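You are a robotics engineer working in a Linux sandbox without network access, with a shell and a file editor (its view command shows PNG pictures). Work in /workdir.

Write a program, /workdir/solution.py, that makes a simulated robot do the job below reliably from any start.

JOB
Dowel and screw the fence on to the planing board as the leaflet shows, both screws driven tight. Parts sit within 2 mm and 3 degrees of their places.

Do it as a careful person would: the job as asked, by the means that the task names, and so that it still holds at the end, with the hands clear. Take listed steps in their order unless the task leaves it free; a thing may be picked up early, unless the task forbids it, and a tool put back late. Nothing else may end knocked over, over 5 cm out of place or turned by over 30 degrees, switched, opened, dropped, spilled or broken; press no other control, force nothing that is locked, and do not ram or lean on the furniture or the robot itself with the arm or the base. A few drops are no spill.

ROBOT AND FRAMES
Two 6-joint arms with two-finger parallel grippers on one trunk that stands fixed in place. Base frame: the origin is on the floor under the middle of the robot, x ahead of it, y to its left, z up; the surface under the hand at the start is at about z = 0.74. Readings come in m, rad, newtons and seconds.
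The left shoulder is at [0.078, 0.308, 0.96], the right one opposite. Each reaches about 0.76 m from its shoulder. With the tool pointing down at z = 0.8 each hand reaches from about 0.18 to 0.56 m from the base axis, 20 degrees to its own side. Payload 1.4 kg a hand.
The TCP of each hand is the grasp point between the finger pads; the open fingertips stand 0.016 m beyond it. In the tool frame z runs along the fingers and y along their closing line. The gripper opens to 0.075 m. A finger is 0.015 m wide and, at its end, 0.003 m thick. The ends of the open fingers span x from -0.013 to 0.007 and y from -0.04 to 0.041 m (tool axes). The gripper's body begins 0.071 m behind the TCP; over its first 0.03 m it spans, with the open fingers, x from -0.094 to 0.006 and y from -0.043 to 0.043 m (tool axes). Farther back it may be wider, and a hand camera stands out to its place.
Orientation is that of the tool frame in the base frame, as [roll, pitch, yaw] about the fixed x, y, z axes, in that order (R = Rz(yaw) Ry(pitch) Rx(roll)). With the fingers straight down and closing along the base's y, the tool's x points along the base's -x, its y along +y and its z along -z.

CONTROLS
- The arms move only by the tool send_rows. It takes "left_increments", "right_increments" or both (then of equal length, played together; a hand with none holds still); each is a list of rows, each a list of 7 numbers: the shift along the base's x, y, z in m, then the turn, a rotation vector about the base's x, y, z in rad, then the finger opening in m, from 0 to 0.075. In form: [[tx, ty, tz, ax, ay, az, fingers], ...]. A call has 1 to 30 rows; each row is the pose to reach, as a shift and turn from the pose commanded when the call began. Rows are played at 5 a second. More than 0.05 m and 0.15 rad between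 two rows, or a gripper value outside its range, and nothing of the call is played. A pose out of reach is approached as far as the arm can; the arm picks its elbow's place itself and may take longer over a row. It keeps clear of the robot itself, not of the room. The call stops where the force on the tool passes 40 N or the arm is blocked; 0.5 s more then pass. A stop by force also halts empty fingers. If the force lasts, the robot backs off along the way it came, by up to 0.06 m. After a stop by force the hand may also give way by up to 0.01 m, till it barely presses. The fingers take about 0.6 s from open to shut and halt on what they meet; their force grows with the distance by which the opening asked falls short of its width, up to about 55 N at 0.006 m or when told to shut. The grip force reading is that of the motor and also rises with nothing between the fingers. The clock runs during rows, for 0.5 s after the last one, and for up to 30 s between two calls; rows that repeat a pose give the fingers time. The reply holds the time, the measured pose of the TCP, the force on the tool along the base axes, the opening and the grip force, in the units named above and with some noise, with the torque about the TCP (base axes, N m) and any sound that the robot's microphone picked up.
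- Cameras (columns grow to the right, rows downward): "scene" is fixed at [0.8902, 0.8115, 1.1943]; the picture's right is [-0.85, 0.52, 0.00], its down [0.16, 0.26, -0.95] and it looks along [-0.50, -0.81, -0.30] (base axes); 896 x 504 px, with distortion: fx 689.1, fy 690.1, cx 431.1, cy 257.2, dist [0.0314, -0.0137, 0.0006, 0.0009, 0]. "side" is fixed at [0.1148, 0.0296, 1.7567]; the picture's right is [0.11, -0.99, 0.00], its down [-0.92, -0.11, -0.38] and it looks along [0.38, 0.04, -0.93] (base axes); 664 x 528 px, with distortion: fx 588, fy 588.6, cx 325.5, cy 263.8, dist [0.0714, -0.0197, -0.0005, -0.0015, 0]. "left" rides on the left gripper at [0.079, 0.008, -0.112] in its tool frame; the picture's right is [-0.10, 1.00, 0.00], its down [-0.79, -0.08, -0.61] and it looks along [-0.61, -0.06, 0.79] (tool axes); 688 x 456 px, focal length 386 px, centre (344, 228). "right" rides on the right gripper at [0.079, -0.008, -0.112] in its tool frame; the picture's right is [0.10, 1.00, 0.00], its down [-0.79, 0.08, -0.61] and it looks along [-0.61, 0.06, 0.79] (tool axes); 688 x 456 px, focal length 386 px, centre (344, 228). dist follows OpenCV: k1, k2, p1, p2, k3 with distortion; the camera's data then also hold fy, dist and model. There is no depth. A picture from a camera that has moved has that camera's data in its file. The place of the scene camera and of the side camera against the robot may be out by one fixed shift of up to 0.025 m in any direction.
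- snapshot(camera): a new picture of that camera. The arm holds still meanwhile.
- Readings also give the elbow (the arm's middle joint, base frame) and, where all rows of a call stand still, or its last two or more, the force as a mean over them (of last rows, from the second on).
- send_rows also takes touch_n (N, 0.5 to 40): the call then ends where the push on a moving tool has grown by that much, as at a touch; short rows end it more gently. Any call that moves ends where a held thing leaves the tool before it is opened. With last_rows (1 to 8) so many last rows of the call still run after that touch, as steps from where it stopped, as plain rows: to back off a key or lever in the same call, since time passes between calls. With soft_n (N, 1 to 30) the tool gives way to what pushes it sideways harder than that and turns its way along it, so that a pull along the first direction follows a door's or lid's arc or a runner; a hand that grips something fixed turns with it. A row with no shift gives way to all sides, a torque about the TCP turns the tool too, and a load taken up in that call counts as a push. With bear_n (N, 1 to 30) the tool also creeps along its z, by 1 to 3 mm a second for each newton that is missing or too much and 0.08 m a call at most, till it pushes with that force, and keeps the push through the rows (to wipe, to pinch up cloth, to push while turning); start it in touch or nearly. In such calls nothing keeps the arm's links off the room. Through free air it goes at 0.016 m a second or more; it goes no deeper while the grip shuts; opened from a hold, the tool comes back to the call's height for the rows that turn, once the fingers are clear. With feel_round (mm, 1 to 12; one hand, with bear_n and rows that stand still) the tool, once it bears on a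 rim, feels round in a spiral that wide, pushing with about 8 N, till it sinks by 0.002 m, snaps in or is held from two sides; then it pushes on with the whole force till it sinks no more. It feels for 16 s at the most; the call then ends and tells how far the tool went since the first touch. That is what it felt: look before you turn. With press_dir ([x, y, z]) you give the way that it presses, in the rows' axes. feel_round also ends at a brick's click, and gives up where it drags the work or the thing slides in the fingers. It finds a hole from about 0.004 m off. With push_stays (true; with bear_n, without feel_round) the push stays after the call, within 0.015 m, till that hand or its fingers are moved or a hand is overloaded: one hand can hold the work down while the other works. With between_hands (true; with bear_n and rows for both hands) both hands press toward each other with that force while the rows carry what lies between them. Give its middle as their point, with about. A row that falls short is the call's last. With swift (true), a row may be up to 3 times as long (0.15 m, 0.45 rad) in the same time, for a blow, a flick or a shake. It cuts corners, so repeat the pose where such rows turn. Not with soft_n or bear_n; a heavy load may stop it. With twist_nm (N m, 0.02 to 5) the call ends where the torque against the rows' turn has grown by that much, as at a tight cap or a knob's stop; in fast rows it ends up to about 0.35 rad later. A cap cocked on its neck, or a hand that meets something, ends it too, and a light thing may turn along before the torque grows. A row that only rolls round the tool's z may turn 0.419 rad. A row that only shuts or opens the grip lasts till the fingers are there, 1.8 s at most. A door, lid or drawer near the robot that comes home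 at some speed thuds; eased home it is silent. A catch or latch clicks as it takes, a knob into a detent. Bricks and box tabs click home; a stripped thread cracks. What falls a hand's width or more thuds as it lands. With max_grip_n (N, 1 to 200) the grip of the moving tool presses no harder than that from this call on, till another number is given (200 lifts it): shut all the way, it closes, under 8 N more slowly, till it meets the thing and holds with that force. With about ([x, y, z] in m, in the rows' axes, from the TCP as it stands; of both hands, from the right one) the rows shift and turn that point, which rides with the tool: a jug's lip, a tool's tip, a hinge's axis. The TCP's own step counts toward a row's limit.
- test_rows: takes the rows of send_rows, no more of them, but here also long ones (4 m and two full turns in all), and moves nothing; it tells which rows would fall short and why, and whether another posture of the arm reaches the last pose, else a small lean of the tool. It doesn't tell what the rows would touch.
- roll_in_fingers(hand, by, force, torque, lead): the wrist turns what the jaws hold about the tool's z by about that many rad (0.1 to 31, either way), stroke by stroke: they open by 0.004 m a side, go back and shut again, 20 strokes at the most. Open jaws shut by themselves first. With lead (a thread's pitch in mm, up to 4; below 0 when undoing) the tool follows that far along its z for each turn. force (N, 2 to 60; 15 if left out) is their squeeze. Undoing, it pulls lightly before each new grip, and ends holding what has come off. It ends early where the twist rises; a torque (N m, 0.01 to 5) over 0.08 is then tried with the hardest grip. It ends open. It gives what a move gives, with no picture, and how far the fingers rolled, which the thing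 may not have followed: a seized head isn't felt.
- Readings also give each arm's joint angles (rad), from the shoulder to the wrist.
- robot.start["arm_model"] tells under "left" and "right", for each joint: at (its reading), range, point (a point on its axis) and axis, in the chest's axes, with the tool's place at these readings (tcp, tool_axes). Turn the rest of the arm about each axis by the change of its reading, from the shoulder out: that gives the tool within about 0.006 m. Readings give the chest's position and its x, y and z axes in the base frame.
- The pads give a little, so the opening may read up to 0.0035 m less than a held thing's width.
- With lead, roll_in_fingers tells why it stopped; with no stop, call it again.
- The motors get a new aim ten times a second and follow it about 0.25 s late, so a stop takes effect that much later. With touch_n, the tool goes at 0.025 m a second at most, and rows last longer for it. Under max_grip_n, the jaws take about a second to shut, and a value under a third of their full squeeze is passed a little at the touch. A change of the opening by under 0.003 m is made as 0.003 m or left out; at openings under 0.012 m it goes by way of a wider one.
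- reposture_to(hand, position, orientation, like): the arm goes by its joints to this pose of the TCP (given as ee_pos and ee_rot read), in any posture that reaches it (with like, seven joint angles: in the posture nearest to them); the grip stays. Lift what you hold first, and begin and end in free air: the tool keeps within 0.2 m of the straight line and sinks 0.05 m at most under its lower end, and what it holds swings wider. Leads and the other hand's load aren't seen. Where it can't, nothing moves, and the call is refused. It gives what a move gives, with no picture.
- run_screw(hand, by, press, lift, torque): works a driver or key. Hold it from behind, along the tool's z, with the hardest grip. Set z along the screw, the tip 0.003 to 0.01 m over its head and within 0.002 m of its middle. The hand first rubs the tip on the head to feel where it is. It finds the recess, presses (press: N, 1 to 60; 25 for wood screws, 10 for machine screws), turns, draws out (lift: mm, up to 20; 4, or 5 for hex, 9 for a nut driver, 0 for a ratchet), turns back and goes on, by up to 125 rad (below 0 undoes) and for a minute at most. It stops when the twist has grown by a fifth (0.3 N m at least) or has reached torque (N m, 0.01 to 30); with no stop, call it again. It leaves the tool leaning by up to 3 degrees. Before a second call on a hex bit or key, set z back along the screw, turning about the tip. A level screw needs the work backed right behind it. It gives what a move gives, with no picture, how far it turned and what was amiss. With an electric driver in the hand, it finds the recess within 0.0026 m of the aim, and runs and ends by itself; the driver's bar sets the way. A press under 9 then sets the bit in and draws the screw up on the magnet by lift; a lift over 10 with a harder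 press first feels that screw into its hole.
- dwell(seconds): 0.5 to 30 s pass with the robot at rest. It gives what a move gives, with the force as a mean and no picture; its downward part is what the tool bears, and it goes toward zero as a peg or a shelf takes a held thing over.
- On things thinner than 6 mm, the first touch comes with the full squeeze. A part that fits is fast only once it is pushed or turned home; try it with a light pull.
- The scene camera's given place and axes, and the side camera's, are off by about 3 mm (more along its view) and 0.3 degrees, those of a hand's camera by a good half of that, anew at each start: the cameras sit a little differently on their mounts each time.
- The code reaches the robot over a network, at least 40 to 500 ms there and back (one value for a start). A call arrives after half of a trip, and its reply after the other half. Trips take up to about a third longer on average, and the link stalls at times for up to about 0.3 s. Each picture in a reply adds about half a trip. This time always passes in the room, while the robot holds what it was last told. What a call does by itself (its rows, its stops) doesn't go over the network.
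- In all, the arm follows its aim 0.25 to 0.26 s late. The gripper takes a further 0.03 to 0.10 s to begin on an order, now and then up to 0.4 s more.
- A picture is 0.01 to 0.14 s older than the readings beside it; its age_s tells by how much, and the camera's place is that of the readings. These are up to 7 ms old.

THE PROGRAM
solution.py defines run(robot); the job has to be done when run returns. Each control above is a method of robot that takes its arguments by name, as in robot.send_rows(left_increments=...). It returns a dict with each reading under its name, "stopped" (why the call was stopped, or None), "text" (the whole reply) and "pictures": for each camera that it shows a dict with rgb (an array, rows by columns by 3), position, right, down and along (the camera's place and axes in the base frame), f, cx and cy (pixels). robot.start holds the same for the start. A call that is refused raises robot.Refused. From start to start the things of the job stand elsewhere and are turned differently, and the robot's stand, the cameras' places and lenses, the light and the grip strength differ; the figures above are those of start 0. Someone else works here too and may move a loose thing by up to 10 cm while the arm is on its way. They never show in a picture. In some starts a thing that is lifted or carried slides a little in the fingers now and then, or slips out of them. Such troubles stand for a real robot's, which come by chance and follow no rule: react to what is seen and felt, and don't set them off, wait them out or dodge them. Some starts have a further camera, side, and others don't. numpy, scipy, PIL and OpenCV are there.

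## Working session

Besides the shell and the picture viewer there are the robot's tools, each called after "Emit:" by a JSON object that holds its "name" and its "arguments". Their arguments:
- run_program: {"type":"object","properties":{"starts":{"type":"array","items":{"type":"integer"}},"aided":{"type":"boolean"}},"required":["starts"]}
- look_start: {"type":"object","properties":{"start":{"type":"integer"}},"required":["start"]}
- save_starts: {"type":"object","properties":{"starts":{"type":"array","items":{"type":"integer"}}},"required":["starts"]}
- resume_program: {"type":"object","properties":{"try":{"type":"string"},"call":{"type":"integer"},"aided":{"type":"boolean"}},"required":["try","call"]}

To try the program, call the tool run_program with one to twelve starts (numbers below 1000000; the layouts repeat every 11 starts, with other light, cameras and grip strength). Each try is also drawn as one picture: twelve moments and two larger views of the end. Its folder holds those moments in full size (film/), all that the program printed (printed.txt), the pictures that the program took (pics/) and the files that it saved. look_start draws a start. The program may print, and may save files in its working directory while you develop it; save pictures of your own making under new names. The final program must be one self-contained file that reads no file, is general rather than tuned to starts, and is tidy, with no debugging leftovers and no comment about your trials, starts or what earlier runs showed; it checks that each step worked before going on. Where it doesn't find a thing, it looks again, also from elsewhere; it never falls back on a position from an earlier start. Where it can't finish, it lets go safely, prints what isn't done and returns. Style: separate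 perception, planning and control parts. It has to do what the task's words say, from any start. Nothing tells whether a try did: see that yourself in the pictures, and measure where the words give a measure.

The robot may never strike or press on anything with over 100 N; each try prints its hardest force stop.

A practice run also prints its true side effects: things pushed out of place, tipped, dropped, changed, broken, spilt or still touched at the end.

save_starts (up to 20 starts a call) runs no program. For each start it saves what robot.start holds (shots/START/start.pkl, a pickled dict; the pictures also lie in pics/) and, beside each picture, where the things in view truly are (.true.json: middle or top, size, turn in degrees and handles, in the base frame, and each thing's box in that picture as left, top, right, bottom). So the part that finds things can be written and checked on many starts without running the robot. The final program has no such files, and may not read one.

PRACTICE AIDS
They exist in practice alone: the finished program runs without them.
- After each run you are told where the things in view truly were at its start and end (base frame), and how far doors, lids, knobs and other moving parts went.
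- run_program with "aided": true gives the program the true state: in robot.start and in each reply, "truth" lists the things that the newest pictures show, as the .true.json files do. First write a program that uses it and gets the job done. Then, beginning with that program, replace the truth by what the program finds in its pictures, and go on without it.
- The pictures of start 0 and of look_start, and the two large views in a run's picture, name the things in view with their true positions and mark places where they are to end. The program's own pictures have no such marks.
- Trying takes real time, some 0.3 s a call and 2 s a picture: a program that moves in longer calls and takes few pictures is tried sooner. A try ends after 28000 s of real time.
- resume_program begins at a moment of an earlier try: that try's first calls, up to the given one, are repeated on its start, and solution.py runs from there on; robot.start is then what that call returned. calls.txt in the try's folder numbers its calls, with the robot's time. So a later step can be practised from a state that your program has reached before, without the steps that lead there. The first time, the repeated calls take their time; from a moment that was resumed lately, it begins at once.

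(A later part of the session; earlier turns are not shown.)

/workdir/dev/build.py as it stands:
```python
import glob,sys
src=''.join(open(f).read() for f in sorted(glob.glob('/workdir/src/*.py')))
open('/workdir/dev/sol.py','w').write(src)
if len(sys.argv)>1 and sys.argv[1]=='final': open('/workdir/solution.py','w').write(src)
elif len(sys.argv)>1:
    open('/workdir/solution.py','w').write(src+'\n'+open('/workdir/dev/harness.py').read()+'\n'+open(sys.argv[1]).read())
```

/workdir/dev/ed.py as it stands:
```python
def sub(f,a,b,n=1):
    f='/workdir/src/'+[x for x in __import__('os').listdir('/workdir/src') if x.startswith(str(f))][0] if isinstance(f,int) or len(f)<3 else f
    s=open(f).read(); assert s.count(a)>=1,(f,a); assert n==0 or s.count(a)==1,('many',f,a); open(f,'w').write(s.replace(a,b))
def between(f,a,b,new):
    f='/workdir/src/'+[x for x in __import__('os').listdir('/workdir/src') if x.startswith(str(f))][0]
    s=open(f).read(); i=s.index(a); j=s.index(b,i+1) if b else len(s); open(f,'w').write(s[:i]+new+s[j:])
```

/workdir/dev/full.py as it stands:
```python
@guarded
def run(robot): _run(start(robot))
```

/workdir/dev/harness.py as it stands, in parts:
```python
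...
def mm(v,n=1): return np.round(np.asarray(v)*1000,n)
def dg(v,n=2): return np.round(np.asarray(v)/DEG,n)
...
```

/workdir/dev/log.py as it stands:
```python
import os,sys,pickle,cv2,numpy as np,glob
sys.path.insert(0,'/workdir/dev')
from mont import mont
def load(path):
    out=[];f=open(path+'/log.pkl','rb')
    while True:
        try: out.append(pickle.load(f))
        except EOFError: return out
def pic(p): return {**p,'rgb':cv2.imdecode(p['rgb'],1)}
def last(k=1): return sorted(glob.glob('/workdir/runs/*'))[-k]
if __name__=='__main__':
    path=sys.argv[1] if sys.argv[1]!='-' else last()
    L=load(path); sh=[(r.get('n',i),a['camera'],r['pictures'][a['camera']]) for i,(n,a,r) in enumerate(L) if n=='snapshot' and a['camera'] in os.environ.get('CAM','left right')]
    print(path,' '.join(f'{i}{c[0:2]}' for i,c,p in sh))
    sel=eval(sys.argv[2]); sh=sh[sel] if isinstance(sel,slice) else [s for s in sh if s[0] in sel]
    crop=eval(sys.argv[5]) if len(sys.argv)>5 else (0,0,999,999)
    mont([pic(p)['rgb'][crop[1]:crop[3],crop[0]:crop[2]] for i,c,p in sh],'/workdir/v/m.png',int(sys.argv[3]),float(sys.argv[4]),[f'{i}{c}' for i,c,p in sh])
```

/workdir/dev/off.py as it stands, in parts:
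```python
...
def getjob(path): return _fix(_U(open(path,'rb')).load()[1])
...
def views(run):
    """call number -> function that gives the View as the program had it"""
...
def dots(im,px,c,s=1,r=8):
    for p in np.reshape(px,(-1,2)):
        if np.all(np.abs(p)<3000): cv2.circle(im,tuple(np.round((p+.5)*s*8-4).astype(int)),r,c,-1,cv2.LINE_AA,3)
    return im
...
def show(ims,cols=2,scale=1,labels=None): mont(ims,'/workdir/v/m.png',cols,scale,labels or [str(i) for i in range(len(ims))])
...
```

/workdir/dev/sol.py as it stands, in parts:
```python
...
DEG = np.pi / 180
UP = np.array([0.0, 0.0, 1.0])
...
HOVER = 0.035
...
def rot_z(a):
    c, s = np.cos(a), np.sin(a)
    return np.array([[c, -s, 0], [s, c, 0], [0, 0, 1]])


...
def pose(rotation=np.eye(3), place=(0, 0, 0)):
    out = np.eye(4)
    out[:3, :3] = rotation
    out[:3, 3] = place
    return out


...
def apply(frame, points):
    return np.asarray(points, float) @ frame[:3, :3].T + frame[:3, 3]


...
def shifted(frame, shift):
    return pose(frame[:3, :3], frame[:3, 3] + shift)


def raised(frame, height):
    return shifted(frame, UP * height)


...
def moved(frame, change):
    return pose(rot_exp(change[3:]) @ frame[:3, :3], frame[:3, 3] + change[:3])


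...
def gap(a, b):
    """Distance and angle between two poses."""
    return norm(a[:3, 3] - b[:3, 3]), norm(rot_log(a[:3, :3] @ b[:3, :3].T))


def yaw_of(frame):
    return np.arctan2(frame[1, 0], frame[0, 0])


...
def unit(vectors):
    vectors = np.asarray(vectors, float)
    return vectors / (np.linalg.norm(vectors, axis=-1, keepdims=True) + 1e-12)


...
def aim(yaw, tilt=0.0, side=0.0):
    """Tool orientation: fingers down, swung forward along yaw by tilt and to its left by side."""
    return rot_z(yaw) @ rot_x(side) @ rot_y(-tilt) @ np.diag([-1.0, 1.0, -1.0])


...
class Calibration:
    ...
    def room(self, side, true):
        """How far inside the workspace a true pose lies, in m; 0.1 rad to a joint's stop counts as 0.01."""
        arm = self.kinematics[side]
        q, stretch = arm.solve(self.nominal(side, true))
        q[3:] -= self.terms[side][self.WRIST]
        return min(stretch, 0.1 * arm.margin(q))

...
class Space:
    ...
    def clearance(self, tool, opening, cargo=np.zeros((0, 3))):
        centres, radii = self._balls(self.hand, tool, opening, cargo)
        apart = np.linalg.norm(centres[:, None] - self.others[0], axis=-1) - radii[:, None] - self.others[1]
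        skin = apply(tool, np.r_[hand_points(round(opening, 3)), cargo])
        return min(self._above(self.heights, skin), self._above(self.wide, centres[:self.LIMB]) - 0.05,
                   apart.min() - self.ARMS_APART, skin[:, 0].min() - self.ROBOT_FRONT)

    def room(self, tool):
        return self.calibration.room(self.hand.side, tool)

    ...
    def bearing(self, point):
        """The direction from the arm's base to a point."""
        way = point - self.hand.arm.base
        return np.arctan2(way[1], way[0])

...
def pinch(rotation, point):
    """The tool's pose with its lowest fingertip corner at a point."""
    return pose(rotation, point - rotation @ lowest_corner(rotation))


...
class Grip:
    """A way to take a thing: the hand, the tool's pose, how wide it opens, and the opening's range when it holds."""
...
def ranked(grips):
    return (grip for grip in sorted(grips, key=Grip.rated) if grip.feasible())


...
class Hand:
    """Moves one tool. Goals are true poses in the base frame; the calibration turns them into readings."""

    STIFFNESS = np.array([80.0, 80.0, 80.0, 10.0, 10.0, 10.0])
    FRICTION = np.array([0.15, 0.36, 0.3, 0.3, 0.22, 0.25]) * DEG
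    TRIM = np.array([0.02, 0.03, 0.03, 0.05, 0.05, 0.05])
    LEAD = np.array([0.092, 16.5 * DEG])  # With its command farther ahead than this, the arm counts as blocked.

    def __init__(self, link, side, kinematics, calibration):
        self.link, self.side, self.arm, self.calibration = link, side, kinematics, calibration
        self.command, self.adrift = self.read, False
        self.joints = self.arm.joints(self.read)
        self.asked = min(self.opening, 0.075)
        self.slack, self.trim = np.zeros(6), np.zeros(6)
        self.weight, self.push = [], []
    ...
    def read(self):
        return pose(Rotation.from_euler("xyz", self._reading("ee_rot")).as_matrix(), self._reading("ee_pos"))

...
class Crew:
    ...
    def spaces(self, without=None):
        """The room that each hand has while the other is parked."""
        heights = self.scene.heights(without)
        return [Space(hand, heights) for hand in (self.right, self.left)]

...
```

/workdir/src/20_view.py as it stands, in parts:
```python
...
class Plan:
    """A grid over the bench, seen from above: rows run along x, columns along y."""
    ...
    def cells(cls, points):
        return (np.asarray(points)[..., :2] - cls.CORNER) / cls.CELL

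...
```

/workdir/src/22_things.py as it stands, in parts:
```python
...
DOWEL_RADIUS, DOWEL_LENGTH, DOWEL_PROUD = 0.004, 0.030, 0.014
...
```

```bash
cd /workdir; cat > dev/t14.py <<'E'
exec(open('/workdir/dev/off.py').read())
def rd(r,s): return pose(Rotation.from_euler('xyz',r[s+'_ee_rot']).as_matrix(),r[s+'_ee_pos'])
out=[]
for run in sorted(glob.glob('/workdir/runs/05[01]_start*')):
    L=load(run); cmd=rd(L[0][2],'right'); prev=cmd; fresh=True
    for n,a,r in L[1:]:
        rows=a.get('right_increments')
        if n!='send_rows' or not rows: continue
        c=moved(cmd,np.array(rows[-1][:6])); read=rd(r,'right')
        if r['stopped']:
            if 'blocked' in r['stopped']: print(run[-11:],r['n'],'BLOCK',mm(gap(c,prev)[0]),dg(gap(c,prev)[1]),mm(gap(cmd,prev)[0]),dg(gap(cmd,prev)[1]),a.get('swift'),fresh)
            cmd=read; fresh=False
        else:
            cmd=c; d,t=gap(c,read)
            if fresh and not a.get('swift'): out.append((d*1000,t/DEG,len(rows)))
        prev=read
out=np.array(out)
print(np.round(out[np.argsort(-out[:,0])[:12]],1).tolist()); print(np.round(out[np.argsort(-out[:,1])[:12]],1).tolist())
E
python3 dev/t14.py
```

```text
050_start15 473 BLOCK 15.7 2.21 15.7 2.21 True True
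050_start18 276 BLOCK 16.5 2.36 16.5 2.36 True True
050_start18 317 BLOCK 3.4 0.77 3.4 0.77 True False
050_start18 405 BLOCK 12.2 2.14 12.2 2.14 True False
050_start18 441 BLOCK 1.7 0.33 1.7 0.33 True False
050_start20 1292 BLOCK 14.5 2.45 14.5 2.45 True True
050_start24 264 BLOCK 18.3 2.44 18.3 2.44 True True
050_start24 307 BLOCK 3.3 0.78 3.3 0.78 True False
051_start14 525 BLOCK 66.5 13.55 55.1 10.98 None False
051_start24 328 BLOCK 17.5 2.54 17.5 2.54 True True
[[70.4, 11.2, 4.0], [68.9, 10.7, 4.0], [68.0, 10.8, 4.0], [66.5, 10.2, 4.0], [64.9, 9.2, 4.0], [63.1, 9.7, 4.0], [60.1, 9.4, 4.0], [59.6, 9.8, 4.0], [58.6, 8.5, 3.0], [56.6, 8.9, 4.0], [56.4, 9.3, 4.0], [56.2, 9.4, 4.0]]
[[70.4, 11.2, 4.0], [68.0, 10.8, 4.0], [68.9, 10.7, 4.0], [66.5, 10.2, 4.0], [59.6, 9.8, 4.0], [63.1, 9.7, 4.0], [56.0, 9.4, 3.0], [56.2, 9.4, 4.0], [60.1, 9.4, 4.0], [56.4, 9.3, 4.0], [50.3, 9.3, 3.0], [64.9, 9.2, 4.0]]
```

```bash
cd /workdir; python3 - <<'E'
exec(open('/workdir/dev/ed.py').read())
sub(40,"LEAD = np.array([0.092, 16.5 * DEG])","LEAD = np.array([0.088, 15.6 * DEG])")
E
cat dev/t8.py; grep -h "dowel \[" runs/05[01]_start*/notes.txt | sort -k3 | awk '{print}' | cut -c1-70 | uniq | head -50
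```

```text
import sys; sys.path.insert(0,'/workdir/dev')
exec(open('/workdir/dev/off.py').read())
for run in sorted(glob.glob('runs/050_*'))+['19']:
    job=getjob(run+'/findingtheparts.pkl' if run!='19' else 'runs/050_start19/thefence.pkl'); crew=job.crew; S=crew.scene; t=time.time()
    out=[]
    for d in list(S.dowels):
        sp=crew.spaces(d); g,p=staging(dowel_grips(sp,d),d,dowel_places(S[BED]),lambda place: any(upright_grips(sp[0],place)))
        out.append(g and (g.hand.side[0],round(g.cost,1),round(g.rated(),1),float(dg(np.arcsin(g.tool[2,1]),0))))
    t1=time.time()-t; t=time.time()
    S.dowels=[]; S.filled=[0,1]; F=Fencing(crew); f=S[FENCE]
    g,p,c=F._staging(f); t2=time.time()-t; t=time.time()
    N=list(fence_nudges(crew.spaces(FENCE),f)); cs=[F._staging(n.outcome) for n in N] if c>4.5 else []
    def desc(g,f):
        if g is None: return None
        L=inverse(f)@g.tool; return (g.hand.side[0],*mm(apply(L,lowest_corner(g.tool[:3,:3]))[[0,2]],0).tolist(),*yawtilt(L).tolist(),g.opening,round(g.rated(),1))
    print(run[-2:],out,round(t1,1),'| fence',F._seating_grip(f) is not None,desc(g,f),round(t2,1),len(N),round(time.time()-t,1))
    if cs:
        for k in np.argsort([c[2] for c in cs])[:2]: print('      ',N[k].hand.side,dg(yaw_of(f),0),dg(yaw_of(N[k].outcome),0),yawtilt(N[k].path[0]),desc(cs[k][0],N[k].outcome))
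30 dowel [ 601.  -226.7  744. ] right cost 0.2
30 dowel [ 601.8 -227.1  744. ] right cost 0.2
65 dowel [ 606.3 -105.9  744. ] right cost 3.3
30 dowel [323.6 -22.4 744. ] right cost 0.2
30 dowel [390.  118.1 744. ] right cost 0.2
30 dowel [390.6 118.  744. ] right cost 0.2
30 dowel [492.8 128.9 744. ] left cost 0.2
30 dowel [497.1 149.8 744. ] left cost 0.2
30 dowel [501.5  -4.  744. ] left cost 0.2
30 dowel [542.  109.7 744. ] left cost 1.53
30 dowel [543.1 110.2 744. ] left cost 1.87
30 dowel [560.5 176.  744. ] left cost 1.03
30 dowel [560.8 174.6 744. ] left cost 1.03
30 dowel [576.7 -17.9 744. ] right cost 0.6
130 dowel [585.1 -56.1 744. ] right cost 2.7
32 dowel [591.5 220.4 744. ] left cost 0.2
30 dowel [591.9 220.3 744. ] left cost 0.2
77 dowel [594.1  80.3 744. ] left cost 0.6
80 dowel [594.1  80.3 744. ] left cost 0.6
30 dowel [594.5  72.6 744. ] left cost 0.6
41 dowel [595.   78.9 744. ] left cost 0.2
91 dowel [595.2  79.  744. ] left cost 0.6
53 dowel [596.9  77.1 744. ] left cost 0.6
103 dowel [597.1  77.  744. ] left cost 0.6
138 dowel [599.9  56.8 744. ] left cost 0.6
32 dowel [600.1  88.  744. ] left cost 0.2
140 dowel [600.4  56.4 744. ] left cost 0.6
272 dowel [600.5  55.8 744. ] left cost 0.6
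239 dowel [601.1  56.2 744. ] left cost 0.6
173 dowel [601.4  56.7 744. ] left cost 0.6
206 dowel [601.9  56.1 744. ] left cost 0.6
155 dowel [605.9 -79.  744. ] right cost 0.6
115 dowel [607.3  84.3 744. ] left cost 0.2
128 dowel [618.8 -35.7 744. ] left cost 1.08
108 dowel [625.7 -37.5 744. ] right cost 2.1
735 dowel [628.5 -36.7 744. ] right cost 2.1
140 dowel [628.9 146.  744. ] left cost 1.7
179 dowel [629.  146.3 744. ] left cost 1.7
132 dowel [641.  -74.2 744. ] right cost 2.27
199 dowel [650.2 112.5 744. ] left cost 2.27
347 dowel [650.6 -14.4 744. ] left cost 2.47
137 dowel [666.7  25.4 744. ] left cost 1.91
119 dowel [679.5 -72.2 744. ] right cost 2.82
146 dowel [717.8 -73.9 744. ] right cost 5.88
```

```bash
cd /workdir; cat > dev/t15.py <<'E'
exec(open('/workdir/dev/off.py').read())
job=getjob('runs/051_start21/dowel1.pkl'); crew=job.crew; S=crew.scene
print([ (mm(d[:2,3]),dg(yaw_of(d))) for d in S.dowels], dg(crew.spaces()[0].bearing(S.dowels[0][:3,3])))
d0=S.dowels[0]
def fam(spaces,dowel,tilts,skews,sides):
    grips=[]
    for space, quarter, tilt in itertools.product(spaces, range(4), tilts):
        endwise = quarter % 2
        opening, holding = (0.046, (0.026, 0.033)) if endwise else (0.026, (0.004, 0.016))
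        ways = [(0, 0, 0)] if endwise else itertools.product(skews,sides, (0, 0.007))
        for skew, side, offset in ways:
            rotation = aim(yaw_of(dowel) + (90 * quarter + skew) * DEG, tilt * DEG, side * DEG)
            ground = apply(dowel @ pose(rot_z(quarter * np.pi / 2)), (-offset, 0, abs(rotation[2, 1]) * opening / 2 - DOWEL_RADIUS))
            cost = 1.5 * endwise + abs(skew) / 12 + abs(side) / 9 + 100 * offset + abs(tilt - 25) / 25
            g=Grip(space, pinch(rotation, ground), opening, holding, cost); g.d=(quarter,tilt,skew,side,offset); grips.append(g)
    return ranked(grips)
for out in (-.01,-.005,0,.005,.01,.015,.02,.03):
    d=shifted(d0,out*unit(np.r_[d0[:2,3]-(.06,-.3),0])); S.dowels=[d]; sp=crew.spaces(d)[:1]
    r=[]
    for T,K,Sd in (((45,49,52,54),(0,-10,10,-20,20,-30,30),(0,-12,12,-20,20)),((45,49,52,54,56,58),(0,-10,10,-20,20,-30,30,-40,40),(0,-12,12,-20,20,-28,28,-35,35))):
        g=next(fam(sp,d,T,K,Sd),None); r.append(g and (g.d,round(g.cost,1),float(mm(sp[0].room(g.tool)))))
    print(out,r)
E
python3 dev/t15.py; W=200 dev/n runs/051_start21 | awk '$1>=130 && $1<=175'
```

```text
[(array([712. , -75.7]), np.float64(-89.57))] 18.97
-0.01 [None, ((2, 45, 0, -35, 0), 4.7, 28.5)]
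-0.005 [None, ((2, 45, 0, -35, 0), 4.7, 23.6)]
0 [None, ((2, 45, 0, -35, 0), 4.7, 18.7)]
0.005 [None, ((2, 45, 0, -35, 0), 4.7, 13.7)]
0.01 [None, None]
0.015 [None, None]
0.02 [None, None]
0.03 [None, ((2, 52, -40, -28, 0), 7.5, 15.6)]
130 bed 180 184 [0.4 -0.4 0.9] [-0.02 -0.09 -0.26]
134 home 0.3 off [-1 -0.6] 38
136 CHECKPOINT dowel1
136 clock 243.9
136 TROUBLE no dowel is to be had _fetch:2119 < _staged:2096 < fit:2082 < persist:2634
146 dowel [717.8 -73.9 744] right cost 5.88
148 seen [1 3.8 0] -0.06
155 take right height 4.0 width 6.2
161 put 3.8
169 on bed [-9.8 27.5 28] 9.88 0.61
175 take right height 4.0 width 6.2
```

```bash
cd /workdir; cat >> dev/t15.py <<'E'
S.dowels=[d0]; sp=crew.spaces(d0)[0]
for q in (1,3):
  for tilt in (45,49,52,54):
    for skew in (0,10,20):
        R=aim(yaw_of(d0)+(90*q+skew)*DEG,tilt*DEG); t=pinch(R,d0[:3,3]-UP*.004)
        if sp.room(t)>-.03: print(q,tilt,skew,mm(sp.room(t)),mm(sp.room(raised(t,HOVER))),mm(sp.clearance(t,.046)),mm(sp.clearance(t,.04)))
H=sp.heights; im=(np.clip(H/.06,0,1)*255).astype(np.uint8); im=cv2.cvtColor(im,cv2.COLOR_GRAY2RGB); dots(im,Plan.cells(d0[:3,3])[::-1],(255,0,0),1,16)
V=views('runs/051_start21')
show([cv2.resize(im[::-1,::-1][:,100:420],(456,456)),rgb(V[148]())],2,1)
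E
python3 dev/t15.py | tail -13
```

```text
0.03 [None, ((2, 52, -40, -28, 0), 7.5, 15.6)]
1 45 0 -10.2 -11.4 -2.2 -2.2
1 45 10 -4.3 -5.4 -6.2 -6.2
1 45 20 -2.6 -3.7 -2.2 -8.4
1 49 0 3.7 3.2 -12.1 -12.1
1 49 10 10.3 9.9 -16.2 -16.2
1 49 20 12.0 11.7 -12.1 -12.1
1 52 0 13.6 13.7 -19.7 -19.7
1 52 10 20.5 20.7 -23.7 -23.7
1 52 20 22.3 22.6 -19.7 -19.7
1 54 0 19.8 20.3 -24.7 -24.7
1 54 10 26.9 27.6 -28.7 -28.7
1 54 20 28.8 29.5 -24.7 -24.7
```

View /workdir/v/m.png

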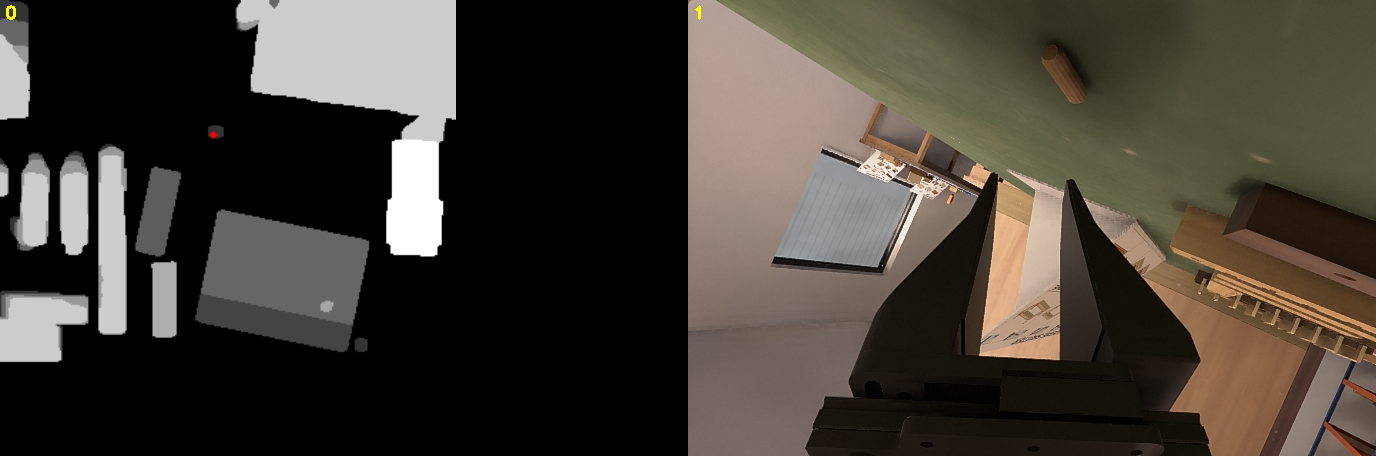

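```bash
cd /workdir; python3 - <<'E'
exec(open('/workdir/dev/ed.py').read())
between(30,"    for space, quarter, tilt in itertools.product(spaces, range(4), (-25, 0, 15","    return ranked(grips)\n\n\ndef upright_grips",'''    for space, quarter, tilt in itertools.product(spaces, range(4), (-25, 0, 15, 30, 40, 45, 49, 52, 54)):
        endwise = quarter % 2
        sides = (0,) if endwise else (0, -12, 12, -20, 20, -27, 27, -34, 34)
        ways = [(0, 0)] if endwise else list(itertools.product((0, -10, 10, -20, 20, -30, 30), (0, 0.007)))
        for side, (skew, offset) in itertools.product(sides, ways):
            opening, holding = (0.046, (0.026, 0.033)) if endwise else (0.026 if abs(side) <= 20 else 0.02, (0.004, 0.016))
            rotation = aim(yaw_of(dowel) + (90 * quarter + skew) * DEG, tilt * DEG, side * DEG)
            ground = apply(dowel @ pose(rot_z(quarter * np.pi / 2)), (-offset, 0, abs(rotation[2, 1]) * opening / 2 - DOWEL_RADIUS))
            cost = 1.5 * endwise + abs(skew) / 12 + abs(side) / 9 + 100 * offset + abs(tilt - 25) / 25
            grips.append(Grip(space, pinch(rotation, ground), opening, holding, cost))
''')
E
sed -n '/^def dowel_grips/,/^def upright_grips/p' src/30_plan.py; python3 dev/build.py dev/full.py; python3 -c "import solution"
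```

```text
def dowel_grips(spaces, dowel):
    """Grips that carry a dowel as it lies: across it, or by its ends. Leaning to one side lets the hand reach farther."""
    grips = []
    for space, quarter, tilt in itertools.product(spaces, range(4), (-25, 0, 15, 30, 40, 45, 49, 52, 54)):
        endwise = quarter % 2
        sides = (0,) if endwise else (0, -12, 12, -20, 20, -27, 27, -34, 34)
        ways = [(0, 0)] if endwise else list(itertools.product((0, -10, 10, -20, 20, -30, 30), (0, 0.007)))
        for side, (skew, offset) in itertools.product(sides, ways):
            opening, holding = (0.046, (0.026, 0.033)) if endwise else (0.026 if abs(side) <= 20 else 0.02, (0.004, 0.016))
            rotation = aim(yaw_of(dowel) + (90 * quarter + skew) * DEG, tilt * DEG, side * DEG)
            ground = apply(dowel @ pose(rot_z(quarter * np.pi / 2)), (-offset, 0, abs(rotation[2, 1]) * opening / 2 - DOWEL_RADIUS))
            cost = 1.5 * endwise + abs(skew) / 12 + abs(side) / 9 + 100 * offset + abs(tilt - 25) / 25
            grips.append(Grip(space, pinch(rotation, ground), opening, holding, cost))
    return ranked(grips)


def upright_grips(space, dowel):
```

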